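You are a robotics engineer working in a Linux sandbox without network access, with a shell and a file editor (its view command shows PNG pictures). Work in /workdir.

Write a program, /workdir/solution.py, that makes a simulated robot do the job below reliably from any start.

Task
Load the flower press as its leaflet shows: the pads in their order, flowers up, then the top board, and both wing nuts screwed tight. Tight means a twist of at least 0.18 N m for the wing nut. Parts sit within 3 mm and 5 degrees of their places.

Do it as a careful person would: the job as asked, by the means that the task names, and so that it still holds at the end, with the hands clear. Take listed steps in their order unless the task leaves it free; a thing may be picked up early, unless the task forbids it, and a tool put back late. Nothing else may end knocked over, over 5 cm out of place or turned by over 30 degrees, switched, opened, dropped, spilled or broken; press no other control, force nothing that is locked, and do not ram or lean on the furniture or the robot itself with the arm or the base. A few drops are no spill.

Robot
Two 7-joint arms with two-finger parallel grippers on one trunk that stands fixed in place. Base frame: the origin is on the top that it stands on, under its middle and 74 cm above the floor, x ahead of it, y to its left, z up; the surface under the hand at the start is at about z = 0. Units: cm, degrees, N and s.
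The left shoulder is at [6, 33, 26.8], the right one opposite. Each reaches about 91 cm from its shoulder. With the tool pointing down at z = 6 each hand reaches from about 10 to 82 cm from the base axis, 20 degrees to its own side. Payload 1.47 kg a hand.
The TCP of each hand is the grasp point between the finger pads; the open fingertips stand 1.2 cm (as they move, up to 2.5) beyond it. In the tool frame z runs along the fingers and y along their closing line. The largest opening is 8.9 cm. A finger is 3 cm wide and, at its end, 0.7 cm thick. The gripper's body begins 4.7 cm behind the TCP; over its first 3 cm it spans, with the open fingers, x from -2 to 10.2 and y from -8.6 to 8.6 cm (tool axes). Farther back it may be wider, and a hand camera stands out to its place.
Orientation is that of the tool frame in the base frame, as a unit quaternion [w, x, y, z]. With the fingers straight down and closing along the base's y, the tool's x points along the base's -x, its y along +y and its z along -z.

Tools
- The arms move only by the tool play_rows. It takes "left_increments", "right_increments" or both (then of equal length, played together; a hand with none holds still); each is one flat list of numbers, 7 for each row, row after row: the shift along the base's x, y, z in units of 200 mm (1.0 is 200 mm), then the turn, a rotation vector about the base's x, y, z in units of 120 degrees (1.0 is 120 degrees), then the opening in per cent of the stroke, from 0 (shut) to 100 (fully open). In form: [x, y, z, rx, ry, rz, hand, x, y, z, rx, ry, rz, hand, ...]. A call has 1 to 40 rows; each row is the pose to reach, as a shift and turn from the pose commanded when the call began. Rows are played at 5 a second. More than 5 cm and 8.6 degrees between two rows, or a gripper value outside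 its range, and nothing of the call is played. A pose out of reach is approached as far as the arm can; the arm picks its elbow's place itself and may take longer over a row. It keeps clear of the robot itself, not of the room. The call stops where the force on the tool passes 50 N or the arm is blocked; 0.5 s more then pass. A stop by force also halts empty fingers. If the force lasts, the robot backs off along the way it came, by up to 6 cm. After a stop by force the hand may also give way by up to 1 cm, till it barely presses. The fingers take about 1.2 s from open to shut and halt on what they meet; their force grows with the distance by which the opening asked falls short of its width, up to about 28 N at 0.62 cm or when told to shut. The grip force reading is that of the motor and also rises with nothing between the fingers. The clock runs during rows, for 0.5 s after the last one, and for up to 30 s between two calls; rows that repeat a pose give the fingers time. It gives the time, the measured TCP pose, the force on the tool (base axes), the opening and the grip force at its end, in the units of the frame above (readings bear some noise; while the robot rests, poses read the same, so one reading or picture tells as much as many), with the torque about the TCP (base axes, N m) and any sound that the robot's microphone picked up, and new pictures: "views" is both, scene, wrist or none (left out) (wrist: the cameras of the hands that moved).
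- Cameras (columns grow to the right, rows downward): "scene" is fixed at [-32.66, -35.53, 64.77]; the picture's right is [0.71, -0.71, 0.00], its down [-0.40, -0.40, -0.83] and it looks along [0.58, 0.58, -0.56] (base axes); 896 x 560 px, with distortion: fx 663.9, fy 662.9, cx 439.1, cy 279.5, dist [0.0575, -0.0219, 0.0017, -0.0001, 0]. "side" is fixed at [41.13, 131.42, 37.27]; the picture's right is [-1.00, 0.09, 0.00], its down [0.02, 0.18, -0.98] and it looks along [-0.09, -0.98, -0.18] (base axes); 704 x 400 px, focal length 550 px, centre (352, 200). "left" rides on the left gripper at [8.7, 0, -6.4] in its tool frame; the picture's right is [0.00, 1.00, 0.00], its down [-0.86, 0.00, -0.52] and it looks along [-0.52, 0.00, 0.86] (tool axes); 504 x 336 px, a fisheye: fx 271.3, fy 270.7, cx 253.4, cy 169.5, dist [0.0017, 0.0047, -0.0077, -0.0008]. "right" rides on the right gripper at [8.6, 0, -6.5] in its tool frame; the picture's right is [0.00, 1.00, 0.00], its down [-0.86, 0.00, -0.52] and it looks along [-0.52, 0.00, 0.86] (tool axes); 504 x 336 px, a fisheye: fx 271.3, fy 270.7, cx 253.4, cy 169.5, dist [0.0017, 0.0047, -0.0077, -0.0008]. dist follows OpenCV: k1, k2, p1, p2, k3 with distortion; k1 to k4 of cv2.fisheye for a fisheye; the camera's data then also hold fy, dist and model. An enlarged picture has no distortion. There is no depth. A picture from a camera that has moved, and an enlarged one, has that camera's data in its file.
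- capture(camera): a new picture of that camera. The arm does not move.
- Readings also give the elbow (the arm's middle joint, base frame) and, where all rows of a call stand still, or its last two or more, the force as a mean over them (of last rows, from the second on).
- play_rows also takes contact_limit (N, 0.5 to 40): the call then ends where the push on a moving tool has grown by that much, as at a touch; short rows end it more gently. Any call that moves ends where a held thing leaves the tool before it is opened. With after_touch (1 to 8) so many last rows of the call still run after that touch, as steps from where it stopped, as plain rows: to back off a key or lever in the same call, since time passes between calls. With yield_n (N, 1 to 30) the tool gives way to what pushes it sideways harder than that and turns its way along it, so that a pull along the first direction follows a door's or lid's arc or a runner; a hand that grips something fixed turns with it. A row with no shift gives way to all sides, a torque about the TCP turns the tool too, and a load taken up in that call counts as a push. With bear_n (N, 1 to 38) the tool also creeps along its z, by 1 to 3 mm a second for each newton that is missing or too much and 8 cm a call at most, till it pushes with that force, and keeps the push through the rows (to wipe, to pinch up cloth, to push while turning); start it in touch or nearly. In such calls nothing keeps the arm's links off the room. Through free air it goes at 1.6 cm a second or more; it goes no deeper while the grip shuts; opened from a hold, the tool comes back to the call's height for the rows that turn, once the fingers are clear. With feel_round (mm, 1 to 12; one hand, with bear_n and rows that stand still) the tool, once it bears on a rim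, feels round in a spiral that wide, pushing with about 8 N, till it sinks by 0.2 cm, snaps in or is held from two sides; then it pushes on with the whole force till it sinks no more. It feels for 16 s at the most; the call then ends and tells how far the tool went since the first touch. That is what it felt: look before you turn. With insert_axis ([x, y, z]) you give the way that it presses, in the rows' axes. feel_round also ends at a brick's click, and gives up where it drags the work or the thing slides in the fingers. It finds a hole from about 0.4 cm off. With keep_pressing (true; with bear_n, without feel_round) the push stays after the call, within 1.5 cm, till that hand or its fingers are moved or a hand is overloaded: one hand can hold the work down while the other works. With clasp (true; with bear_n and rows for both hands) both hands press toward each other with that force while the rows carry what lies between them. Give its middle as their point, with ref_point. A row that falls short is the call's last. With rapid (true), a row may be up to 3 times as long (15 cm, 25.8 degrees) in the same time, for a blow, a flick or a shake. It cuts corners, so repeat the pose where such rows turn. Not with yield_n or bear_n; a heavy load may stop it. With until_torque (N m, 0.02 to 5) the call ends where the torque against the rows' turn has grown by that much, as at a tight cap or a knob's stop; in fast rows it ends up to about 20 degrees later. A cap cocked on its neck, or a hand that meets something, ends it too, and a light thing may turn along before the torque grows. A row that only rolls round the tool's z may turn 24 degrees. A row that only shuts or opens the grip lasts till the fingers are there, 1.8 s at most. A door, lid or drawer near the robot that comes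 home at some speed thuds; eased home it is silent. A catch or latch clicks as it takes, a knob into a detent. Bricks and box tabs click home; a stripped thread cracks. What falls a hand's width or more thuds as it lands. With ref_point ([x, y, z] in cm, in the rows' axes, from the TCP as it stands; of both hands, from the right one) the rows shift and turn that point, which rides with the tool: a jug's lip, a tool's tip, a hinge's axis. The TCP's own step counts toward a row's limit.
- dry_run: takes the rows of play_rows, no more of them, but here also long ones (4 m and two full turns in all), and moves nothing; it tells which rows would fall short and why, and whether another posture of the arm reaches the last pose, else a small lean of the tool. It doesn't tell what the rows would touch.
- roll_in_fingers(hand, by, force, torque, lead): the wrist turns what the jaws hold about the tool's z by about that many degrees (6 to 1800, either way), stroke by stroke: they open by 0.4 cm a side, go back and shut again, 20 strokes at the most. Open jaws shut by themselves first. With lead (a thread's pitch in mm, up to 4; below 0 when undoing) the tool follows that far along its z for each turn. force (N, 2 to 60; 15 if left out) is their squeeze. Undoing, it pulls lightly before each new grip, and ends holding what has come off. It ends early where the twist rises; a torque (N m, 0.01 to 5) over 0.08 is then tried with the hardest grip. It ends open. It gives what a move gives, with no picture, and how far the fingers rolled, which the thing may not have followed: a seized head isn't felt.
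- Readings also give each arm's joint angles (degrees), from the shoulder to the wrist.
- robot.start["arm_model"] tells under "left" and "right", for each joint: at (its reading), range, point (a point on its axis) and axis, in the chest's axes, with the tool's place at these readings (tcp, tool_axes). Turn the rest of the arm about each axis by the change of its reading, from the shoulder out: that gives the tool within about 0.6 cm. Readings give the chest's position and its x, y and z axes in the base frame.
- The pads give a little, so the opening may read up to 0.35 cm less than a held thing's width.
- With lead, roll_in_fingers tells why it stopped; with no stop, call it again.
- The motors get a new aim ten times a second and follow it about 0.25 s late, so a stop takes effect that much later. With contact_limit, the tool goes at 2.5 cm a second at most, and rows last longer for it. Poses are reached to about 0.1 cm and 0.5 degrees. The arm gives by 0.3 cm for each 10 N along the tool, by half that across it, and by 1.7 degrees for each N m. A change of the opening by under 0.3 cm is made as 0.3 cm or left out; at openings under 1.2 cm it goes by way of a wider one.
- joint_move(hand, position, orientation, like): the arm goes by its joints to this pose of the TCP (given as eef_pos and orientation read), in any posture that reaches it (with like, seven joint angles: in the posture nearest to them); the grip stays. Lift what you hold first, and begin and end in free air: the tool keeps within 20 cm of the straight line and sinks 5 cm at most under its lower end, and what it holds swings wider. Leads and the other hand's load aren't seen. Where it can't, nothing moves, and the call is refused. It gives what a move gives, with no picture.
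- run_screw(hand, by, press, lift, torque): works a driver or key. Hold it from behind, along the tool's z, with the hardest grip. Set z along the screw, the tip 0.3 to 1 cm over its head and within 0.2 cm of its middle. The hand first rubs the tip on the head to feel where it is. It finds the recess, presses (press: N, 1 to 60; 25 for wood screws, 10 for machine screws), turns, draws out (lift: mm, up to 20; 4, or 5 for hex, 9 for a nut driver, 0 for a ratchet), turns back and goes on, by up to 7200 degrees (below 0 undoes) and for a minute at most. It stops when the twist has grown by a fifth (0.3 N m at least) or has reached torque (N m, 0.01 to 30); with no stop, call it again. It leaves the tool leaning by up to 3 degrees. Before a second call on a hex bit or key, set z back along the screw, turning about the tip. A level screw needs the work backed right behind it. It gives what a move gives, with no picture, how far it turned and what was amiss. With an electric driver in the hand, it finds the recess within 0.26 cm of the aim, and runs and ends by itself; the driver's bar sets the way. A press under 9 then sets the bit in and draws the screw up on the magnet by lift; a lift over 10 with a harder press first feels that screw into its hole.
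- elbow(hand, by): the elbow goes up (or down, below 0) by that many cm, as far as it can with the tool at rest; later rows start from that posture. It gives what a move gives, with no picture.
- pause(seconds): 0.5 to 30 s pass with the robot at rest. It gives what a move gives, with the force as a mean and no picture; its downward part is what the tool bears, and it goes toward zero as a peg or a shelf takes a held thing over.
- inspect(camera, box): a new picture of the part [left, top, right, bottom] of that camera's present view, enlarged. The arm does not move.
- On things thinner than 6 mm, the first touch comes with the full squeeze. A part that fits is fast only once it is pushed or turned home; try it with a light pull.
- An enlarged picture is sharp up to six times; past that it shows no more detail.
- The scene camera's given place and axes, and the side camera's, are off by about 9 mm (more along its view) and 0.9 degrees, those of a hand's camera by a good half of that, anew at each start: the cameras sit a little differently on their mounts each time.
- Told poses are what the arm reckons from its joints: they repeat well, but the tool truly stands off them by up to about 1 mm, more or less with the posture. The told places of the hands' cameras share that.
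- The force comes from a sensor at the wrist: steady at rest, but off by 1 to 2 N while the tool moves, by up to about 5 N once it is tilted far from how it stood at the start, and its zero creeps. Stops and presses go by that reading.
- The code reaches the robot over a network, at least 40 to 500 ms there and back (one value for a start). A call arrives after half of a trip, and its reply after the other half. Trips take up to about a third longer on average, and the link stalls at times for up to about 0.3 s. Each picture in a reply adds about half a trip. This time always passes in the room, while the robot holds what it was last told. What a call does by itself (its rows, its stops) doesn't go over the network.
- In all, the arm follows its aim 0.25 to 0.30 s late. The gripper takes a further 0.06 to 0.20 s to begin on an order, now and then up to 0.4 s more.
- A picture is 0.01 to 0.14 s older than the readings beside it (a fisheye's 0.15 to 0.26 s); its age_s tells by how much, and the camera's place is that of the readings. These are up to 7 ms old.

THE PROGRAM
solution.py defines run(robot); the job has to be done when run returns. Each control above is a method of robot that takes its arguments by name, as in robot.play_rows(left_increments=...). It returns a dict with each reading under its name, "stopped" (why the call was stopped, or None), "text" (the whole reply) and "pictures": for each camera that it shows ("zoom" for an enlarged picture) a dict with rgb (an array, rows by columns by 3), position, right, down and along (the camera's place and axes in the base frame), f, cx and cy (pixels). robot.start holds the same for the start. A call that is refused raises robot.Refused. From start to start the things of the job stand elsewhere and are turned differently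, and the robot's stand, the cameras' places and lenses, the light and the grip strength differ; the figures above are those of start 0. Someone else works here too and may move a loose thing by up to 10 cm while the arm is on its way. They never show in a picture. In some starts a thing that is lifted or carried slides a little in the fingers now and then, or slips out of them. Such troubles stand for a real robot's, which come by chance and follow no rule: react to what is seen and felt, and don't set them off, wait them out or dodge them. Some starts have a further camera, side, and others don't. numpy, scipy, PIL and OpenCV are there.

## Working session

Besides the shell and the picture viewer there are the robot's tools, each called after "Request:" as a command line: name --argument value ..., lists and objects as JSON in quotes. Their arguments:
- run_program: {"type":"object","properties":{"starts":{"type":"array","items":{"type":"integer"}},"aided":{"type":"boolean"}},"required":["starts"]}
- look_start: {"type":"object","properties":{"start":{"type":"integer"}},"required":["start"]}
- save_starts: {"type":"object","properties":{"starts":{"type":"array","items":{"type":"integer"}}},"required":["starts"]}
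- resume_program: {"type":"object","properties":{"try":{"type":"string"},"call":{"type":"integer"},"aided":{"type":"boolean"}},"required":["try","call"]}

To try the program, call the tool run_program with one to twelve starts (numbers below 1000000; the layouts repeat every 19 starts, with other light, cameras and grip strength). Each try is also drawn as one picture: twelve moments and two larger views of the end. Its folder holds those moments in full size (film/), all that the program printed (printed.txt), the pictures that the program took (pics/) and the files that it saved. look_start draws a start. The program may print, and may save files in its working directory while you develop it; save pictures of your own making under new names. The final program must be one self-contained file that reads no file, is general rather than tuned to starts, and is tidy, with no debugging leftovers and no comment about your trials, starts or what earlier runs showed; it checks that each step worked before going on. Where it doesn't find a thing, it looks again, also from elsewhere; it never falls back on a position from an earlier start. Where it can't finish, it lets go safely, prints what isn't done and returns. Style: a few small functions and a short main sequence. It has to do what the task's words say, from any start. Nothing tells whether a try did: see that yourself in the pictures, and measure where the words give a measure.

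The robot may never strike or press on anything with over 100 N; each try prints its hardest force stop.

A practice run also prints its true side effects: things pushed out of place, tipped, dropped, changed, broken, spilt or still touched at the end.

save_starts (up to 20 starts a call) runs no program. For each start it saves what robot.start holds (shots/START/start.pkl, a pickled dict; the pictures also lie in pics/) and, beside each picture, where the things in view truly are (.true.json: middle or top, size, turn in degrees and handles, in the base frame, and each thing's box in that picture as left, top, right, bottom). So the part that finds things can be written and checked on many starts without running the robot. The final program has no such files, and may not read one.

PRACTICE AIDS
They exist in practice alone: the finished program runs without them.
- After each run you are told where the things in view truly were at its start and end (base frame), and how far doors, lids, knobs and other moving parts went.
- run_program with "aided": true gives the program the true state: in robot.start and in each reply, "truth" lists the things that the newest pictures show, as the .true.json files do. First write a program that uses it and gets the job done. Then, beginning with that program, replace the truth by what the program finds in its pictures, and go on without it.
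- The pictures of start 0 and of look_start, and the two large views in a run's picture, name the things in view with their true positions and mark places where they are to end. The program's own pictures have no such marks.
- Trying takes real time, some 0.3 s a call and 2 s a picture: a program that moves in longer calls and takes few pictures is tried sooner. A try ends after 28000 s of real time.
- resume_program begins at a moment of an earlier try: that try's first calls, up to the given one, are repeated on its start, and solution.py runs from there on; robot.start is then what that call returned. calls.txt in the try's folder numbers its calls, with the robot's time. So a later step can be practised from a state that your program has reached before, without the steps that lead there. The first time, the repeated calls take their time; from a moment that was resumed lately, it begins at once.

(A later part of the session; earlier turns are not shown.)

Request:
run_program --starts '[0,13,9,18,4,6,16,12]' --aided true

```text
start 0: the program ran to its end; ended at 453 s after 211 calls; force stops 0; side effects: none; picture: runs/008_start0/film.png
truly, at the start (base frame, cm): press base middle [18.3, 18.9, 4.8], turned -90.0 degrees; buttercup pad middle [33.7, 8.4, 1.3], turned 0.0 degrees; cornflower pad middle [33.7, 35.4, 1.3], turned 0.0 degrees; dog rose pad middle [33.7, 17.4, 1.3], turned 0.0 degrees; plain pad middle [33.7, 26.4, 1.3], turned 0.0 degrees; top board middle [38.3, -7.7, 1.2], turned -84.0 degrees; wing nut middle [14.6, -11.6, 1.1], turned -155.0 degrees; wing nut middle [22.1, -3.1, 1.9], turned 19.0 degrees; leaflet middle [55.4, 17.9, 13.3], turned -90.0 degrees; craft board middle [28.8, 17.8, 0.4], turned -90.0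 degrees; welcome sign middle [61.7, -21.4, 2.5], turned -90.0 degrees
truly, at the end (base frame, cm): press base middle [31.7, -17.8, 4.0], turned -54.0 degrees; buttercup pad middle [31.7, -17.9, 2.0], turned -54.0 degrees; cornflower pad middle [31.7, -17.9, 2.9], turned -54.0 degrees; dog rose pad middle [31.6, -17.9, 3.8], turned -54.0 degrees; plain pad middle [31.6, -17.8, 4.7], turned -54.0 degrees; top board middle [31.6, -17.8, 5.8], turned -54.0 degrees; wing nut middle [36.1, -23.8, 7.5], turned -33.0 degrees; wing nut middle [27.3, -11.8, 7.5], turned 2.0 degrees; craft board middle [28.8, 17.8, 0.4], turned -90.0 degrees; welcome sign middle [61.7, -21.4, 2.5], turned -90.0 degrees; leaflet middle [55.4, 17.9, 13.3], turned -90.0 degrees
99.4 [33.76, -22.09, 9.99] yaw 4.8 F [0.0, -0.2, 0.2] M [-0.06, 0.01, 0.05] 0.78 stopped in row 7 (left hand): the torque grew by the amount asked; the commanded pose is n [([33.7, -22.1, 7.5], 12.0, 0)]
   back 300.5 [33.79, -22.08, 9.98] yaw 10.6 F [0.7, 0.3, 0.2] M [-0.04, 0.09, 0.0] 0.7  [([33.7, -22.1, 7.5], 12.0, 0)]
tq 0.20 312.5 [33.78, -22.05, 10.01] yaw -49.0 F [-1.0, 0.7, -0.1] M [-0.05, 0.04, 0.12] 0.78  [([33.7, -22.0, 7.5], -41.0, 0)]
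   travel  dt 2.8 dq 60 err [0.01 0.05 0.02] [-0.1 -0.2  0. ] qerr [-11.  -0.  11.   0.   1.  -0.  -1.] sag 0.0 
nut t 327.7 p [22.12 -3.14  3.54] yaw 18.9 z [ 0.004  0.001 -1.   ] F [0.5, 0.2, 0.0] M [-0.01, 0.07, 0.0] gap 1.81 27.5 J [54.3, 8.3, 11.3, 144.4, -4.0, 27.5, 87.9] 
   travel  dt 2.2 dq 21 err [-0.037  0.041 -0.03 ] [-0.2 -0.   0.1] qerr [-3. -0.  3.  0. -1. -0.  1.] sag -0.0 
touch 339.5 [27.43, -11.79, 9.85] yaw 20.1 F [-0.6, 1.1, 2.1] M [0.03, 0.0, 0.0] 1.81  [([35.1, -24.5, 7.5], -42.0, 0), ([27.4, -11.8, 8.2], 21.0, 0)]
first 342.1 [27.44, -11.8, 9.78] yaw -160.2 F [0.1, 1.6, 2.8] M [0.03, 0.06, 0.02] 1.81  [([35.1, -24.5, 7.5], -42.0, 0), ([27.4, -11.8, 8.2], -160.0, 0)]
roll0 349.3 [27.44, -11.81, 9.7] yaw -127.8 F [0.1, 0.4, 0.1] M [-0.04, 0.05, -0.02] 1.81 stopped in row 8 (left hand): the torque grew by the amount asked; the commanded pose is n [([35.1, -24.5, 7.5], -42.0, 0), ([27.4, -11.8, 8.1], 52.0, 0)]
roll4 381.4 [27.45, -11.8, 9.49] yaw -160.4 F [0.5, 0.2, 0.1] M [0.0, -0.02, -0.01] 1.81  [([35.0, -24.5, 7.5], -42.0, 0), ([27.4, -11.8, 7.8], 20.0, 0)]
roll8 411.8 [27.4, -11.82, 9.21] yaw -160.5 F [0.6, 0.3, 0.1] M [-0.01, 0.04, -0.01] 1.81  [([35.0, -24.5, 7.5], -42.0, 0), ([27.4, -11.8, 7.6], 19.0, 0)]
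roll10 427.1 [27.4, -11.8, 9.19] yaw -137.8 F [0.5, 0.0, 0.6] M [0.02, 0.04, -0.03] 1.81 stopped in row 8 (left hand): the torque grew by the amount asked; the commanded pose is n [([35.0, -24.5, 7.5], -42.0, 0), ([27.4, -11.8, 7.5], 41.0, 0)]
socket 436.2 [27.43, -11.8, 10.27] yaw 50.7 F [0.2, 0.0, -0.2] M [0.0, 0.02, 0.0] 1.0  [([35.0, -24.5, 7.5], -42.0, 0), ([27.4, -11.8, 7.5], 42.0, 0)]
on boss 437.9 [27.45, -11.83, 10.03] yaw 50.7 F [0.2, 0.1, 0.8] M [0.0, 0.03, 0.01] 1.0 stopped in row 5 (left hand): the force on the tool changed by as much as was asked; the c [([35.0, -24.5, 7.5], -42.0, 0), ([27.4, -11.8, 7.5], 42.0, 0)]
tq 0.08 446.6 [27.4, -11.83, 10.03] yaw -9.2 F [-0.1, -1.5, 0.5] M [-0.07, 0.06, 0.02] 1.04  [([36.1, -23.8, 7.5], -33.0, 0), ([27.3, -11.9, 7.5], 2.0, 0)]

start 13: the program ran to its end; ended at 343 s after 188 calls; force stops 0; side effects: none; picture: runs/008_start13/film.png
truly, at the start (base frame, cm): press base middle [19.4, 14.3, 4.8], turned -75.0 degrees; buttercup pad middle [38.7, 13.4, 1.3], turned 0.0 degrees; cornflower pad middle [38.7, 40.4, 1.3], turned 0.0 degrees; dog rose pad middle [38.7, 22.4, 1.3], turned 0.0 degrees; plain pad middle [38.7, 31.4, 1.3], turned 0.0 degrees; top board middle [38.7, 4.4, 1.4], turned 0.0 degrees; wing nut middle [27.1, 11.4, 1.9], turned -79.0 degrees; wing nut middle [34.7, -10.4, 1.1], turned -61.0 degrees; leaflet middle [59.8, 23.3, 13.3], turned -90.0 degrees; craft board middle [33.8, 22.8, 0.4], turned -90.0 degrees; welcome sign middle [66.7, -16.4, 2.5], turned -90.0 degrees
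truly, at the end (base frame, cm): press base middle [30.9, -15.3, 4.0], turned -93.0 degrees; buttercup pad middle [30.8, -15.3, 2.1], turned -93.0 degrees; cornflower pad middle [30.8, -15.4, 2.9], turned -93.0 degrees; dog rose pad middle [30.9, -15.3, 3.8], turned -93.0 degrees; plain pad middle [30.9, -15.3, 4.7], turned -93.0 degrees; top board middle [30.9, -15.3, 5.8], turned -93.0 degrees; wing nut middle [30.5, -22.7, 7.5], turned -75.0 degrees; wing nut middle [35.2, -10.4, 1.1], turned -78.0 degrees; craft board middle [33.8, 22.8, 0.4], turned -90.0 degrees; welcome sign middle [66.7, -16.4, 2.5], turned -90.0 degrees; leaflet middle [59.8, 23.3, 13.3], turned -90.0 degrees
 0)]
   back 268.2 [30.61, -19.97, 9.99] yaw 20.9 F [0.0, 0.4, 0.6] M [-0.05, 0.0, -0.01] 0.99  [([30.6, -20.0, 7.5], 27.0, 0)]
tq 0.12 270.1 [30.61, -19.97, 9.99] yaw 11.4 F [-0.2, 0.2, 0.6] M [-0.02, -0.04, 0.05] 1.09 stopped in row 6 (left hand): the torque grew by the amount asked; the commanded pose is n [([30.6, -20.0, 7.5], 25.0, 0)]
   back 271.1 [30.62, -19.97, 9.99] yaw 17.6 F [-0.3, 0.1, 0.5] M [-0.01, -0.05, 0.0] 0.99  [([30.6, -20.0, 7.5], 25.0, 0)]
tq 0.16 273.9 [30.58, -19.99, 10.0] yaw 4.1 F [-0.1, 0.2, 0.7] M [-0.03, -0.01, 0.1] 1.17 stopped in row 8 (left hand): the torque grew by the amount asked; the commanded pose is n [([30.6, -20.0, 7.5], 19.0, 0)]
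   back 274.9 [30.58, -19.99, 9.99] yaw 9.9 F [-0.3, 0.6, 0.3] M [-0.08, -0.04, 0.0] 0.99  [([30.6, -20.0, 7.5], 19.0, 0)]
tq 0.20 283.7 [30.53, -20.0, 10.01] yaw -31.7 F [-0.9, -0.4, 0.2] M [-0.06, 0.02, 0.05] 0.75 stopped in row 22 (left hand): the torque grew by the amount asked; the commanded pose is  [([30.5, -20.0, 7.5], -24.0, 0)]
   back 284.7 [30.56, -20.0, 10.01] yaw -26.1 F [-0.5, 0.0, 0.5] M [-0.09, 0.0, 0.01] 0.73  [([30.5, -20.0, 7.5], -24.0, 0)]
tq 0.25 294.9 [30.61, -19.95, 10.03] yaw -85.9 F [-1.5, 3.0, 0.8] M [-0.03, -0.02, 0.09] 0.81  [([30.6, -19.8, 7.5], -78.0, 0)]
   travel  dt 1.4 dq 23 err [0.02 0.01 0.03] [-0.4  0.1 -0.1] qerr [-0. -0.  0.  0.  0. -0. -0.] sag 0.0 
nut t 307.0 p [ 34.57 -10.99   6.1 ] yaw -61.2 z [-0.005 -0.025 -1.   ] F [-0.8, 0.1, 5.5] M [-0.01, 0.03, -0.01] gap 3.28 18.1 J [55.5, 23.1, 1.2, 116.6, 0.7, 39.3, -5.2] 
   travel  dt 2.4 dq 83 err [ 0.007  0.    -0.04 ] [ 0.2 -0.1 -0.1] qerr [ 4.  0. -4. -0.  1.  0. -0.] sag 0.0 
touch 317.0 [31.3, -7.92, 9.73] yaw 19.9 F [-0.2, 0.4, 0.5] M [-0.05, -0.03, -0.01] 3.28  [([30.5, -22.8, 7.5], -75.0, 0)]
first 319.6 [31.34, -7.89, 8.93] yaw -160.0 F [0.1, 1.9, 4.3] M [-0.05, -0.09, 0.04] 3.28  [([30.5, -22.8, 7.5], -75.0, 0)]
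roll0 325.3 [31.31, -7.93, 9.18] yaw 8.9 F [-0.6, 0.5, 0.9] M [-0.07, -0.05, -0.04] 0.75 stopped in row 2 (left hand): the torque grew by the amount asked; the commanded pose is n [([30.5, -22.7, 7.5], -75.0, 0)]
socket 329.5 [31.32, -7.91, 10.3] yaw 16.9 F [-0.3, 0.5, 0.4] M [-0.07, -0.04, -0.01] 0.99  [([30.5, -22.7, 7.5], -75.0, 0)]
on boss 331.9 [31.31, -7.93, 9.48] yaw 16.9 F [-0.3, 0.6, 0.7] M [-0.08, -0.05, -0.01] 0.99  [([30.5, -22.7, 7.5], -75.0, 0)]
tq 0.08 338.6 [31.36, -7.92, 9.46] yaw -43.1 F [-0.4, 0.7, 0.4] M [-0.1, -0.06, 0.01] 0.99  [([30.5, -22.7, 7.5], -75.0, 0)]

start 9: the program ran to its end; ended at 508 s after 229 calls; force stops 1, the hardest at 63 N; side effects: none; picture: runs/008_start9/film.png
truly, at the start (base frame, cm): press base middle [21.3, 24.3, 4.8], turned -88.0 degrees; buttercup pad middle [37.0, 14.3, 1.3], turned 2.0 degrees; cornflower pad middle [36.2, 41.3, 1.3], turned 2.0 degrees; dog rose pad middle [36.7, 23.3, 1.3], turned 2.0 degrees; plain pad middle [36.4, 32.3, 1.3], turned 2.0 degrees; top board middle [37.2, -2.0, 1.2], turned 59.0 degrees; wing nut middle [21.3, 7.7, 1.9], turned 29.0 degrees; wing nut middle [21.2, -5.3, 1.1], turned -107.0 degrees; leaflet middle [60.4, 22.9, 13.3], turned -90.0 degrees; craft board middle [31.8, 23.6, 0.4], turned -88.0 degrees; welcome sign middle [66.7, -16.4, 2.5], turned -90.0 degrees
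truly, at the end (base frame, cm): press base middle [3.8, -8.5, 4.0], turned 47.0 degrees; buttercup pad middle [3.9, -8.6, 2.1], turned 47.0 degrees; cornflower pad middle [3.9, -8.6, 2.9], turned 47.0 degrees; dog rose pad middle [3.9, -8.6, 3.8], turned 47.0 degrees; plain pad middle [3.9, -8.6, 4.7], turned 47.0 degrees; top board middle [3.8, -8.6, 5.8], turned 47.0 degrees; wing nut middle [8.9, -3.1, 7.6], turned 166.0 degrees; wing nut middle [21.2, -2.1, 1.1], turned 116.0 degrees; craft board middle [31.8, 23.6, 0.4], turned -88.0 degrees
 1.77, 9.17] yaw -154.7 F [0.1, 0.1, -0.1] M [0.0, 0.03, 0.0] 0.0  [([9.7, -2.6, 7.6], -170.0, 0)]
roll8 403.6 [9.96, 1.77, 9.12] yaw -154.8 F [0.6, 0.1, 0.3] M [-0.01, 0.12, -0.02] 0.0  [([9.8, -2.6, 7.6], -166.0, 0)]
roll12 432.3 [9.95, 1.77, 9.08] yaw -154.9 F [0.0, 0.0, 0.0] M [0.01, 0.02, 0.0] 0.0  [([9.8, -2.6, 7.6], -166.0, 0)]
socket 463.1 [9.92, 1.79, 10.29] yaw 33.5 F [0.4, 0.1, 0.2] M [0.0, 0.08, 0.0] 1.04  [([9.8, -2.6, 7.6], -170.0, 0)]
on boss 465.7 [9.91, 1.78, 9.47] yaw 33.5 F [0.0, 0.2, 0.4] M [-0.02, 0.03, 0.0] 1.04  [([9.8, -2.6, 7.6], -170.0, 0)]
bear 469.0 [10.01, 1.43, 8.55] yaw 33.7 F [0.8, 1.2, 14.1] M [-0.09, 0.15, -0.02] 0.8  [([4.3, -7.5, 4.2], 44.0, 4), ([9.5, -2.2, 7.8], -169.0, 4)]
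tq 0.08 476.1 [9.87, 1.35, 7.91] yaw -1.3 F [0.9, 1.4, 1.5] M [0.08, 0.04, 0.0] 1.08 stopped in row 18 (left hand): the torque grew by the amount asked; the commanded pose is  [([9.8, -2.6, 7.6], -169.0, 0)]
   back 477.3 [9.93, 1.34, 8.0] yaw 5.0 F [0.3, 2.6, 3.1] M [0.0, -0.05, -0.01] 1.0  [([9.8, -2.7, 7.6], -169.0, 0)]
tq 0.12 481.2 [10.08, 1.21, 4.97] yaw -23.8 F [0.1, 1.0, -0.1] M [0.01, -0.01, -0.01] 1.0 stopped in row 17 (left hand): the torque grew by the amount asked; the commanded pose is  [([9.2, -3.0, 7.6], -168.0, 0)]
   back 482.5 [10.11, 1.18, 5.0] yaw -17.9 F [0.0, 0.3, 0.0] M [0.01, 0.0, 0.0] 1.04  [([9.2, -3.0, 7.6], -168.0, 0)]
tq 0.16 484.0 [10.42, 0.91, 4.8] yaw -22.0 F [0.7, 1.6, 0.5] M [0.01, 0.02, -0.02] 1.0 stopped in row 4 (left hand): the torque grew by the amount asked; the commanded pose is n [([9.2, -3.0, 7.6], -170.0, 0)]
   back 485.2 [10.39, 0.93, 4.82] yaw -16.4 F [-0.7, 0.9, 0.6] M [-0.02, 0.02, -0.06] 1.0  [([9.2, -3.0, 7.6], -170.0, 0)]
tq 0.20 487.5 [10.82, 0.54, 4.6] yaw -28.1 F [0.5, 0.8, 0.9] M [0.03, -0.04, -0.01] 1.0 stopped in row 8 (left hand): the torque grew by the amount asked; the commanded pose is n [([9.2, -3.0, 7.6], -177.0, 0)]
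   back 488.8 [10.78, 0.61, 4.65] yaw -22.4 F [-1.0, 1.9, 2.2] M [-0.1, -0.01, -0.07] 1.0  [([9.2, -3.0, 7.6], -179.0, 0)]
tq 0.25 491.5 [11.23, 0.2, 4.42] yaw -34.7 F [-0.4, 0.8, 0.1] M [-0.04, -0.03, -0.01] 1.0 stopped in row 8 (left hand): the torque grew by the amount asked; the commanded pose is n [([9.2, -3.0, 7.6], 176.0, 0)]
   back 492.7 [11.18, 0.22, 4.45] yaw -29.4 F [-1.4, 0.9, 1.0] M [-0.06, -0.07, -0.05] 1.04  [([9.3, -3.1, 7.7], 176.0, 1)]
tq 0.30 501.9 [11.3, 0.06, 3.45] yaw -88.7 F [3.1, 4.3, 9.5] M [-0.21, 0.35, -0.08] 1.0  [([9.0, -3.1, 7.6], 166.0, 0)]

start 18: the program ran to its end; ended at 217 s after 120 calls; force stops 0; side effects: none; picture: runs/008_start18/film.png
truly, at the start (base frame, cm): press base middle [21.4, 22.4, 4.8], turned -88.0 degrees; buttercup pad middle [37.1, 12.4, 1.3], turned 2.0 degrees; cornflower pad middle [36.2, 39.4, 1.3], turned 2.0 degrees; dog rose pad middle [36.8, 21.4, 1.3], turned 2.0 degrees; plain pad middle [36.5, 30.4, 1.3], turned 2.0 degrees; top board middle [36.0, -5.0, 1.1], turned -123.0 degrees; wing nut middle [20.1, -8.3, 1.1], turned -103.0 degrees; wing nut middle [19.0, 10.0, 1.9], turned -167.0 degrees; leaflet middle [60.4, 22.9, 13.3], turned -90.0 degrees; craft board middle [31.9, 21.7, 0.4], turned -88.0 degrees; welcome sign middle [66.7, -16.4, 2.5], turned -90.0 degrees
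truly, at the end (base frame, cm): press base middle [22.4, -18.1, 4.0], turned -9.0 degrees; buttercup pad middle [22.4, -18.2, 2.1], turned -9.0 degrees; cornflower pad middle [22.4, -18.2, 3.0], turned -9.0 degrees; dog rose pad middle [36.9, 21.5, 1.3], turned 2.0 degrees; plain pad middle [36.7, 30.3, 1.3], turned 1.0 degrees; top board middle [22.0, -10.9, 2.7], turned -41.0 degrees; wing nut middle [21.3, -6.3, 1.4], turned -142.0 degrees; wing nut middle [19.0, 10.0, 1.9], turned -167.0 degrees; welcome sign middle [66.7, -16.4, 2.5], turned -90.0 degrees; ironing basket middle [56.7, -46.1, 4.5], turned 0.0 degrees; craft board middle [31.9, 21.7, 0.4], turned -88.0 degrees
21.0 J [4.7, -5.2, 0.3, 162.4, -0.5, 22.8, 7.3] 
   travel  dt 2.2 dq 65 err [-0.062 -0.088  0.01 ] [ 0.   0.2 -0.1] qerr [-2.  0.  2. -0. -0.  0.  0.] sag 0.0 
   travel  dt 3.2 dq 92 err [-0.02 -0.06  0.01] [0.  0.2 0.1] qerr [-0.  0.  0. -0.  0.  0. -0.] sag 0.0 
put t 146.0 p [ 22.28 -17.97   6.18] yaw -9.1 z [-0.004  0.    -1.   ] F [0.0, 0.3, -0.1] M [-0.04, 0.01, 0.0] gap 0.0 16.5 J [71.8, 25.2, 0.4, 112.6, 0.0, 42.3, 63.1] 
{'name': 'plain pad', 'centre': [36.7, 30.3, 1.3], 'size': [18.0, 5.6, 0.9], 'yaw': 1.0, 'tilt': 0, 'foot_top_z': [0.8, 1.7]}
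   travel  dt 3.9 dq 130 err [ 0.006 -0.029 -0.015] [-0.  -0.  -0.2] qerr [-5.  0.  5. -0. -1.  0.  1.] sag -0.0 
grip t 160.6 p [35.94 -5.09  2.81] yaw -123.1 z [ 0.028  0.045 -0.999] F [0.2, -0.1, -0.2] M [0.0, 0.0, 0.0] gap 5.6 20.3 J [51.0, 22.2, 1.7, 124.3, -6.1, 34.6, -65.5] 
   travel  dt 1.7 dq 38 err [-0.042 -0.058  0.01 ] [ 0.1  0.1 -0.2] qerr [-4.  0.  4. -0. -1.  0.  0.] sag 0.0 
   travel  dt 2.7 dq 92 err [0.29 1.53 0.67] [ -0.3   0.  -29.1] qerr [ -2.  -3.   1.   3.  -0.  -0. -30.] sag 0.0 stopped (left hand): the held thing left the tool; the commanded pose is now the measured one
put t 170.4 p [ 22.62 -16.49   7.75] yaw -37.9 z [-0.002 -0.006 -1.   ] F [0.2, 0.1, -0.1] M [-0.01, 0.03, 0.01] gap 0.0 11.6 J [70.0, 21.3, 1.4, 115.8, -0.5, 42.7, 33.8] 
{'name': 'top board', 'centre': [23.0, -12.0, 3.5], 'size': [18.0, 5.6, 1.2], 'yaw': -67.0, 'tilt': 8, 'foot_top_z': [1.6, 5.4]}
   travel  dt 2.7 dq 66 err [-0.01 -0.02  0.04] [-0.1  0.1  0.1] qerr [-9.  0.  9. -0. -1.  0.  1.] sag 0.0 
nut t 184.0 p [20.35 -8.59  5.92] yaw -102.3 z [ 0.008 -0.022 -1.   ] F [0.0, 0.3, -0.2] M [-0.04, -0.01, 0.01] gap 0.0 16.9 J [68.0, 10.5, 2.9, 136.0, -1.0, 32.3, -30.7] 
   travel  dt 3.3 dq 117 err [ 0.012  0.023 -0.04 ] [0.1 0.2 0. ] qerr [ 1.  0. -1. -0.  1.  0. -0.] sag 0.0 
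touch 195.4 [29.73, -19.19, 10.45] yaw 20.0 F [-0.1, 0.2, 0.3] M [-0.02, -0.01, 0.0] 0.0 stopped in row 21 (left hand): the force on the tool changed by as much as was asked; the  []
feel t 212.8 p [ 29.99 -19.41  10.55] yaw 20.2 z [ 0.002 -0.002 -1.   ] F [1.4, 2.1, 4.5] M [0.03, -0.05, 0.0] gap 0.0 17.2 J [65.9, 27.8, -0.6, 100.3, 0.2, 51.8, 85.5] 
     ['the left tool went since the first touch: [0.27, -0.23, 0.1]']
felt 212.8 [29.99, -19.41, 10.55] yaw 20.2 F [1.4, 2.1, 4.5] M [0.03, -0.05, 0.0] 0.0  [([22.4, -18.2, 4.1], -9.0, 3)]
first 215.4 [29.75, -19.5, 10.46] yaw -160.3 F [-0.1, -0.4, 0.8] M [-0.01, 0.0, 0.0] 0.0  []
not on

start 4: the program ran to its end; ended at 496 s after 233 calls; force stops 0; side effects: none; picture: runs/008_start4/film.png
truly, at the start (base frame, cm): press base middle [18.8, 17.8, 4.7], turned -92.0 degrees; buttercup pad middle [38.2, 19.1, 1.3], turned 0.0 degrees; cornflower pad middle [38.0, 46.1, 1.3], turned 0.0 degrees; dog rose pad middle [38.2, 28.1, 1.3], turned 0.0 degrees; plain pad middle [38.1, 37.1, 1.3], turned 0.0 degrees; top board middle [38.3, 10.1, 1.4], turned 0.0 degrees; wing nut middle [25.0, 6.5, 1.9], turned 0.0 degrees; wing nut middle [25.3, 0.1, 1.1], turned -108.0 degrees; leaflet middle [60.4, 27.9, 13.3], turned -90.0 degrees; craft board middle [33.2, 28.5, 0.4], turned -90.0 degrees
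truly, at the end (base frame, cm): press base middle [39.8, -17.8, 4.0], turned 57.0 degrees; buttercup pad middle [39.8, -17.8, 2.0], turned -123.0 degrees; cornflower pad middle [39.8, -17.8, 2.9], turned -123.0 degrees; dog rose pad middle [39.8, -17.8, 3.8], turned -123.0 degrees; plain pad middle [38.1, 37.1, 1.3], turned 0.0 degrees; top board middle [39.8, -17.8, 4.9], turned -123.0 degrees; wing nut middle [43.8, -11.5, 7.5], turned -108.0 degrees; wing nut middle [35.8, -24.0, 7.5], turned -76.0 degrees; ironing basket middle [56.7, -41.1, 4.5], turned 0.0 degrees; welcome sign middle [66.7, -11.4, 2.5], turned -90.0 degrees
stopped in row 4 (left hand): the torque grew by the amount asked; the commanded pose is n [([20.4, -13.5, 7.5], -4.0, 0), ([34.3, -18.4, 7.5], 50.0, 0)]
   back 450.3 [34.48, -18.61, 10.1] yaw 58.2 F [-0.9, 2.1, 1.7] M [0.1, 0.07, -0.01] 1.08  [([20.3, -13.6, 7.5], -4.0, 1), ([34.3, -18.5, 7.5], 50.0, 1)]
tq 0.12 454.8 [34.91, -18.93, 10.07] yaw 34.6 F [-0.9, 1.9, 1.8] M [0.09, 0.06, 0.01] 1.08 stopped in row 14 (left hand): the torque grew by the amount asked; the commanded pose is  [([22.5, -10.6, 7.5], -18.0, 0), ([34.9, -18.7, 7.5], 31.0, 0)]
   back 455.9 [34.88, -18.95, 10.11] yaw 40.5 F [-0.9, 2.9, 2.0] M [0.09, 0.06, -0.05] 1.08  [([22.5, -10.7, 7.5], -18.0, 1), ([34.8, -18.8, 7.5], 31.0, 1)]
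tq 0.16 459.6 [35.15, -19.21, 10.08] yaw 25.3 F [-1.3, 2.7, 1.5] M [0.06, 0.04, 0.03] 1.08 stopped in row 10 (left hand): the torque grew by the amount asked; the commanded pose is  [([24.1, -9.1, 7.5], -27.0, 0), ([35.2, -19.0, 7.5], 22.0, 0)]
   back 460.7 [35.16, -19.21, 10.1] yaw 31.1 F [-0.4, 2.7, 1.9] M [0.14, 0.06, -0.07] 1.12  [([24.1, -9.2, 7.5], -26.0, 0), ([35.2, -19.0, 7.5], 22.0, 0)]
tq 0.20 464.7 [35.38, -19.71, 10.11] yaw 15.9 F [-1.2, 2.1, 1.1] M [0.09, 0.06, 0.02] 1.08 stopped in row 9 (left hand): the torque grew by the amount asked; the commanded pose is n [([25.3, -8.8, 7.5], -32.0, 0), ([35.5, -19.5, 7.5], 14.0, 0)]
   back 465.8 [35.42, -19.69, 10.12] yaw 22.0 F [-0.7, 2.8, 0.7] M [0.06, 0.05, -0.02] 1.12  [([25.3, -8.8, 7.5], -32.0, 0), ([35.5, -19.6, 7.5], 14.0, 0)]
tq 0.25 472.0 [35.84, -20.28, 10.21] yaw -10.5 F [-0.1, 2.3, 0.4] M [0.08, 0.05, 0.01] 1.08 stopped in row 18 (left hand): the torque grew by the amount asked; the commanded pose is  [([27.9, -7.6, 7.5], -43.0, 0), ([35.8, -20.2, 7.5], -4.0, 0)]
   back 473.1 [35.83, -20.33, 10.23] yaw -4.8 F [0.3, 2.5, 0.8] M [0.04, 0.01, 0.0] 1.08  [([27.9, -7.6, 7.5], -43.0, 0), ([35.7, -20.2, 7.5], -4.0, 0)]
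tq 0.30 478.4 [36.17, -20.89, 10.11] yaw -29.2 F [-1.4, 2.1, 0.7] M [0.1, 0.06, 0.02] 0.76 stopped in row 14 (left hand): the torque grew by the amount asked; the commanded pose is  [([30.8, -7.1, 7.5], -54.0, 0), ([36.1, -21.0, 7.5], -23.0, 0)]
   back 479.5 [36.3, -20.9, 10.1] yaw -23.1 F [0.6, 0.4, -1.1] M [0.04, 0.0, 0.01] 0.72  [([30.8, -7.2, 7.5], -54.0, 0), ([36.2, -21.0, 7.5], -22.0, 0)]
tq 0.40 489.7 [37.01, -21.38, 10.14] yaw -82.6 F [0.5, 9.4, 29.7] M [0.38, -0.23, 0.21] 0.85  [([40.8, -14.8, 4.6], 60.0, 4), ([44.4, -8.7, 8.6], -105.0, 4), ([37.0, -21.4, 7.5], -74.0, 4)]

start 6: the program ran to its end; ended at 379 s after 185 calls; force stops 0; side effects: fp nut is still touched; picture: runs/008_start6/film.png
truly, at the start (base frame, cm): press base middle [22.4, 22.7, 4.8], turned -90.0 degrees; buttercup pad middle [37.7, 12.1, 1.3], turned 0.0 degrees; cornflower pad middle [37.9, 39.1, 1.3], turned 0.0 degrees; dog rose pad middle [37.8, 21.1, 1.3], turned 0.0 degrees; plain pad middle [37.9, 30.1, 1.3], turned 0.0 degrees; top board middle [34.4, 2.1, 1.4], turned -173.0 degrees; wing nut middle [20.0, 2.6, 1.9], turned -154.0 degrees; wing nut middle [21.3, -3.6, 1.1], turned -15.0 degrees; craft board middle [32.9, 21.6, 0.4], turned -90.0 degrees; leaflet middle [60.4, 22.9, 13.3], turned -90.0 degrees
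truly, at the end (base frame, cm): press base middle [45.2, -3.5, 6.9], turned -82.0 degrees; buttercup pad middle [45.2, -2.9, 5.0], turned -82.0 degrees; cornflower pad middle [45.2, -3.2, 5.9], turned -82.0 degrees; dog rose pad middle [45.3, -3.5, 6.7], turned -82.0 degrees; plain pad middle [45.3, -3.7, 7.6], turned -82.0 degrees; top board middle [45.3, -4.1, 8.6], turned -82.0 degrees; wing nut middle [46.3, -11.5, 7.8], turned -71.0 degrees; wing nut middle [44.4, 2.1, 13.2], turned -160.0 degrees; leaflet middle [60.4, 22.9, 13.3], turned -90.0 degrees; craft board middle [32.9, 21.6, 0.4], turned -90.0 degrees; welcome sign middle [66.7, -16.4, 2.5], turned -90.0 degrees
, 3), ([44.3, -13.2, 7.5], -34.0, 3)]
tq 0.30 327.1 [44.97, -14.11, 10.15] yaw -59.0 F [-3.4, 3.4, 3.5] M [0.05, 0.04, 0.07] 0.75 stopped in row 15 (left hand): the torque grew by the amount asked; the commanded pose is  [([41.9, -6.4, 4.4], -69.0, 3), ([44.6, -13.5, 7.5], -58.0, 3)]
   back 329.0 [45.09, -14.16, 10.13] yaw -53.1 F [-0.8, -0.5, 2.0] M [0.0, 0.0, 0.03] 1.0  [([41.9, -6.4, 4.4], -69.0, 3), ([44.6, -13.5, 7.5], -58.0, 3)]
tq 0.40 334.6 [45.07, -14.83, 10.1] yaw -81.2 F [-1.4, 2.9, 3.3] M [0.02, 0.01, 0.05] 0.35 stopped in row 17 (left hand): the torque grew by the amount asked; the commanded pose is  [([44.7, -5.5, 4.4], -90.0, 3), ([44.8, -13.1, 7.5], -82.0, 3)]
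   back 335.8 [45.13, -14.97, 10.12] yaw -75.9 F [0.0, 0.2, 0.1] M [-0.03, -0.02, 0.01] 1.12  [([44.7, -5.5, 4.4], -90.0, 3), ([44.7, -13.1, 7.5], -81.0, 3)]
tq 0.50 344.6 [44.51, -16.2, 8.92] yaw -135.7 F [-11.9, 0.0, 31.0] M [0.49, 0.19, 0.31] 1.25  [([45.5, -5.8, 5.0], -93.0, 7), ([45.2, -13.5, 7.6], -82.0, 7)]
   travel  dt 4.0 dq 122 err [-0.02 -0.03 -0.01] [ 0.   0.1 -0.1] qerr [-9.  0.  9. -0.  1.  0. -1.] sag 0.0 
nut t 361.0 p [21.31 -3.64  3.21] yaw -15.1 z [-0.002  0.    -1.   ] F [-0.1, 0.0, -0.3] M [0.0, -0.03, 0.02] gap 1.8 21.1 J [58.0, 9.1, 8.9, 144.1, -3.0, 27.0, 54.4] 
   travel  dt 2.2 dq 19 err [-0.166 -0.121  0.01 ] [-0.   0.2  0. ] qerr [ 2. -0. -2. -0.  1.  0. -0.] sag -0.0 
touch 368.7 [44.29, 2.48, 12.0] yaw 20.1 F [0.0, 0.1, 0.3] M [-0.01, -0.02, 0.01] 1.8 stopped in row 5 (left hand): the force on the tool changed by as much as was asked; the c [([44.9, -5.0, 4.4], -85.0, 3), ([45.7, -12.5, 7.5], -74.0, 3), ([44.3, 2.5, 9.9], 21.0, 0)]
feel t 374.9 p [44.34  2.29 11.08] yaw 19.8 z [-0.005 -0.007 -1.   ] F [0.5, -0.4, 0.7] M [-0.05, -0.03, 0.01] gap 1.8 21.0 J [40.3, 12.9, -1.9, 121.6, 1.3, 45.6, 57.5] STOP
     ['the left tool went since the first touch: [0.03, -0.19, -0.92]', 'stopped in row 5 (left hand): it sank and bears again, or is held from two sides; the commanded pose is now the measured one']
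felt 374.9 [44.34, 2.29, 11.08] yaw 19.8 F [0.5, -0.4, 0.7] M [-0.05, -0.03, 0.01] 1.8 stopped in row 5 (left hand): it sank and bears again, or is held from two sides; the comm [([44.9, -4.9, 4.4], -85.0, 3), ([45.5, -12.4, 7.5], -75.0, 3), ([44.3, 2.2, 9.0], 24.0, 3)]
first 377.5 [44.3, 2.26, 10.93] yaw -160.2 F [-0.4, -0.6, 2.1] M [0.02, 0.06, 0.04] 1.75  [([44.9, -4.9, 4.4], -85.0, 3), ([45.5, -12.4, 7.5], -75.0, 3), ([44.3, 2.2, 9.0], -147.0, 3)]
not on

start 16: the program ran to its end; ended at 575 s after 233 calls; force stops 0; side effects: none; picture: runs/008_start16/film.png
truly, at the start (base frame, cm): press base middle [17.9, 19.9, 4.5], turned -175.0 degrees; buttercup pad middle [38.7, 8.4, 1.3], turned 0.0 degrees; cornflower pad middle [38.7, 35.4, 1.3], turned 0.0 degrees; dog rose pad middle [38.7, 17.4, 1.3], turned 0.0 degrees; plain pad middle [38.7, 26.4, 1.3], turned 0.0 degrees; top board middle [38.7, -0.6, 1.4], turned 0.0 degrees; wing nut middle [22.2, 11.2, 1.9], turned -96.0 degrees; wing nut middle [37.3, -11.7, 1.1], turned 171.0 degrees; leaflet middle [60.1, 17.0, 13.3], turned -89.0 degrees; craft board middle [33.8, 17.8, 0.4], turned -90.0 degrees; welcome sign middle [66.7, -21.4, 2.5], turned -90.0 degrees
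truly, at the end (base frame, cm): press base middle [32.3, -24.9, 4.0], turned 61.0 degrees; buttercup pad middle [32.4, -24.9, 2.0], turned -119.0 degrees; cornflower pad middle [32.4, -24.9, 2.9], turned -119.0 degrees; dog rose pad middle [32.4, -24.9, 3.8], turned -119.0 degrees; plain pad middle [32.3, -24.8, 4.7], turned -119.0 degrees; top board middle [32.3, -24.8, 5.8], turned -119.0 degrees; wing nut middle [35.9, -18.5, 7.5], turned -120.0 degrees; wing nut middle [28.7, -31.4, 7.5], turned -99.0 degrees; ironing basket middle [56.7, -51.1, 4.5], turned 0.0 degrees; welcome sign middle [66.7, -21.4, 2.5], turned -90.0 degrees
7, -0.01, 0.0] 1.04 stopped in row 6 (left hand): the torque grew by the amount asked; the commanded pose is n [([15.3, -19.6, 7.5], -30.0, 0), ([28.2, -26.8, 7.5], 13.0, 0)]
   back 525.5 [28.34, -26.85, 9.94] yaw 26.5 F [-0.5, 1.3, 0.3] M [0.07, -0.01, -0.03] 1.04  [([15.3, -19.6, 7.5], -30.0, 0), ([28.2, -26.8, 7.5], 17.0, 0)]
tq 0.12 530.4 [28.69, -27.21, 9.95] yaw 6.9 F [-1.1, 2.8, 1.2] M [0.11, -0.01, -0.03] 1.07 stopped in row 11 (left hand): the torque grew by the amount asked; the commanded pose is  [([17.3, -17.6, 7.5], -41.0, 0), ([28.6, -27.1, 7.5], -2.0, 0)]
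   back 531.9 [28.7, -27.25, 9.98] yaw 12.6 F [-0.9, 3.2, 2.3] M [0.11, -0.02, -0.05] 1.07  [([17.3, -17.7, 7.5], -41.0, 1), ([28.6, -27.2, 7.5], 1.0, 1)]
tq 0.16 537.0 [28.91, -27.6, 9.94] yaw -8.6 F [-1.0, 2.7, 2.0] M [0.13, 0.02, 0.02] 1.04 stopped in row 13 (left hand): the torque grew by the amount asked; the commanded pose is  [([19.5, -16.1, 7.5], -52.0, 0), ([28.9, -27.5, 7.5], -15.0, 0)]
   back 538.5 [28.95, -27.57, 9.96] yaw -2.5 F [0.5, 2.0, 1.2] M [0.11, -0.06, -0.05] 1.04  [([19.5, -16.1, 7.5], -52.0, 0), ([28.9, -27.6, 7.5], -14.0, 0)]
tq 0.20 542.6 [29.16, -28.02, 9.96] yaw -19.0 F [-0.8, 2.0, 0.2] M [0.1, 0.02, 0.0] 1.04 stopped in row 10 (left hand): the torque grew by the amount asked; the commanded pose is  [([21.5, -15.2, 7.5], -60.0, 0), ([29.1, -28.0, 7.5], -24.0, 0)]
   back 544.0 [29.23, -28.0, 9.99] yaw -12.9 F [0.1, 2.1, 0.1] M [0.09, -0.02, -0.03] 1.04  [([21.5, -15.3, 7.5], -60.0, 0), ([29.1, -28.0, 7.5], -24.0, 0)]
tq 0.25 550.9 [29.47, -28.64, 9.98] yaw -44.1 F [-1.2, 2.7, 1.2] M [0.15, -0.01, 0.0] 0.78 stopped in row 18 (left hand): the torque grew by the amount asked; the commanded pose is  [([23.6, -15.2, 7.5], -68.0, 0), ([29.5, -28.8, 7.5], -38.0, 0)]
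   back 552.3 [29.51, -28.72, 10.0] yaw -38.1 F [-0.9, 2.9, 1.1] M [0.1, 0.01, 0.0] 0.78  [([23.6, -15.2, 7.5], -68.0, 0), ([29.5, -28.8, 7.5], -38.0, 0)]
tq 0.30 555.9 [29.69, -29.26, 9.99] yaw -52.9 F [-1.5, 3.4, 2.3] M [0.14, 0.0, -0.02] 0.78 stopped in row 10 (left hand): the torque grew by the amount asked; the commanded pose is  [([24.9, -15.3, 7.5], -72.0, 0), ([29.6, -29.3, 7.5], -47.0, 0)]
   back 557.3 [29.77, -29.33, 9.98] yaw -47.2 F [-0.9, 0.2, -0.1] M [0.06, 0.01, 0.0] 0.78  [([24.8, -15.4, 7.5], -72.0, 0), ([29.7, -29.4, 7.5], -46.0, 0)]
tq 0.40 568.0 [30.5, -29.97, 9.95] yaw -106.4 F [2.1, 4.9, 28.8] M [0.19, 0.0, 0.22] 0.81  [([37.4, -16.9, 7.5], -119.0, 0), ([30.5, -30.0, 7.5], -98.0, 0)]

start 12: the program crashed; ended at 325 s after 168 calls; force stops 0; side effects: none; picture: runs/008_start12/film.png
truly, at the start (base frame, cm): press base middle [13.1, 18.4, 4.6], turned -11.0 degrees; buttercup pad middle [32.8, 9.0, 1.3], turned -1.0 degrees; cornflower pad middle [33.4, 36.0, 1.3], turned -1.0 degrees; dog rose pad middle [33.0, 18.0, 1.3], turned -1.0 degrees; plain pad middle [33.2, 27.0, 1.3], turned -1.0 degrees; top board middle [33.7, -3.1, 1.4], turned 7.0 degrees; wing nut middle [18.5, 10.0, 1.9], turned 36.0 degrees; wing nut middle [17.6, -9.0, 1.1], turned 57.0 degrees; leaflet middle [55.4, 17.9, 13.3], turned -90.0 degrees; craft board middle [28.1, 18.5, 0.4], turned -91.0 degrees
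truly, at the end (base frame, cm): press base middle [39.5, -5.2, 4.5], turned -69.0 degrees; buttercup pad middle [39.4, -5.1, 2.6], turned -69.0 degrees; cornflower pad middle [39.5, -5.2, 3.5], turned -69.0 degrees; dog rose pad middle [39.5, -5.3, 4.4], turned -69.0 degrees; plain pad middle [39.4, -5.2, 5.3], turned -69.0 degrees; top board middle [39.5, -5.4, 6.3], turned -69.0 degrees; wing nut middle [42.1, -12.3, 7.5], turned -71.0 degrees; wing nut middle [17.6, -9.0, 1.1], turned 57.0 degrees; welcome sign middle [61.7, -21.4, 2.5], turned -90.0 degrees; ironing basket middle [51.7, -51.1, 4.5], turned 0.0 degrees; leaflet middle [55.4, 17.9, 13.3], turned -90.0 degrees; craft board middle [28.1, 18.5, 0.4], turned -91.0 degrees
-0.9, 1.7, 3.1] M [0.03, 0.03, 0.01] 1.0 stopped in row 10 (left hand): the torque grew by the amount asked; the commanded pose is  [([38.2, -9.7, 4.4], -44.0, 3), ([43.6, -15.0, 7.5], -36.0, 3)]
   back 300.4 [44.2, -15.65, 10.12] yaw -37.8 F [-0.3, 0.4, 3.1] M [0.09, -0.04, 0.01] 1.0  [([38.2, -9.7, 4.4], -44.0, 3), ([43.6, -15.0, 7.5], -36.0, 3)]
tq 0.30 305.7 [44.54, -16.33, 10.13] yaw -60.7 F [-2.5, 2.3, 3.0] M [0.15, 0.01, 0.1] 0.76 stopped in row 14 (left hand): the torque grew by the amount asked; the commanded pose is  [([40.3, -8.7, 4.4], -61.0, 3), ([44.0, -15.3, 7.5], -54.0, 3)]
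   back 306.8 [44.65, -16.31, 10.12] yaw -55.0 F [-1.4, 2.2, 2.0] M [0.14, 0.01, 0.01] 0.76  [([40.4, -8.7, 4.4], -62.0, 3), ([44.0, -15.3, 7.5], -54.0, 3)]
tq 0.40 311.6 [44.79, -17.38, 9.95] yaw -76.9 F [0.0, -0.7, 0.4] M [0.09, -0.03, 0.01] 1.08 stopped in row 12 (left hand): the held thing left the tool; the commanded pose is now the [([40.7, -8.5, 4.4], -64.0, 3), ([44.0, -15.3, 7.5], -62.0, 3)]
   back 312.7 [44.81, -17.4, 9.96] yaw -71.3 F [-0.1, -0.2, 0.2] M [0.04, -0.03, 0.0] 1.08  [([40.7, -8.5, 4.4], -64.0, 3), ([44.0, -15.3, 7.5], -62.0, 3)]
tq 0.50 319.7 [44.64, -19.18, 3.43] yaw -131.1 F [0.4, -11.0, 16.1] M [0.81, 0.23, 0.2] 0.88  [([40.4, -7.2, 4.5], -61.0, 3), ([44.0, -13.8, 7.5], -63.0, 3)]
Traceback (most recent call last):
  File "solution.py", line 199, in run
    x.cmd[L]=x.pose(L); roll(x,L,-6,step=3); x.by(L,[0,0,6]); x.gripto(L,8.8); x.pic(L,tag='done'); x.zoom(L,np.r_[p[:2],7.5],2.8,'done')
                                                                                                    ~~~~~~^^^^^^^^^^^^^^^^^^^^^^^^^^^^^^^
  File "solution.py", line 67, in zoom
    return s.pic(cam,[u-w,v-w,u+w,v+w],tag)
           ~~~~~^^^^^^^^^^^^^^^^^^^^^^^^^^^
  File "solution.py", line 51, in pic
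    r=s.robot.capture(camera=cam) if box is None else s.robot.inspect(camera=cam,box=[int(v) for v in box])
                                                      ~~~~~~~~~~~~~~~^^^^^^^^^^^^^^^^^^^^^^^^^^^^^^^^^^^^^^
Refused: 341 is not a number from 0 to 336
```

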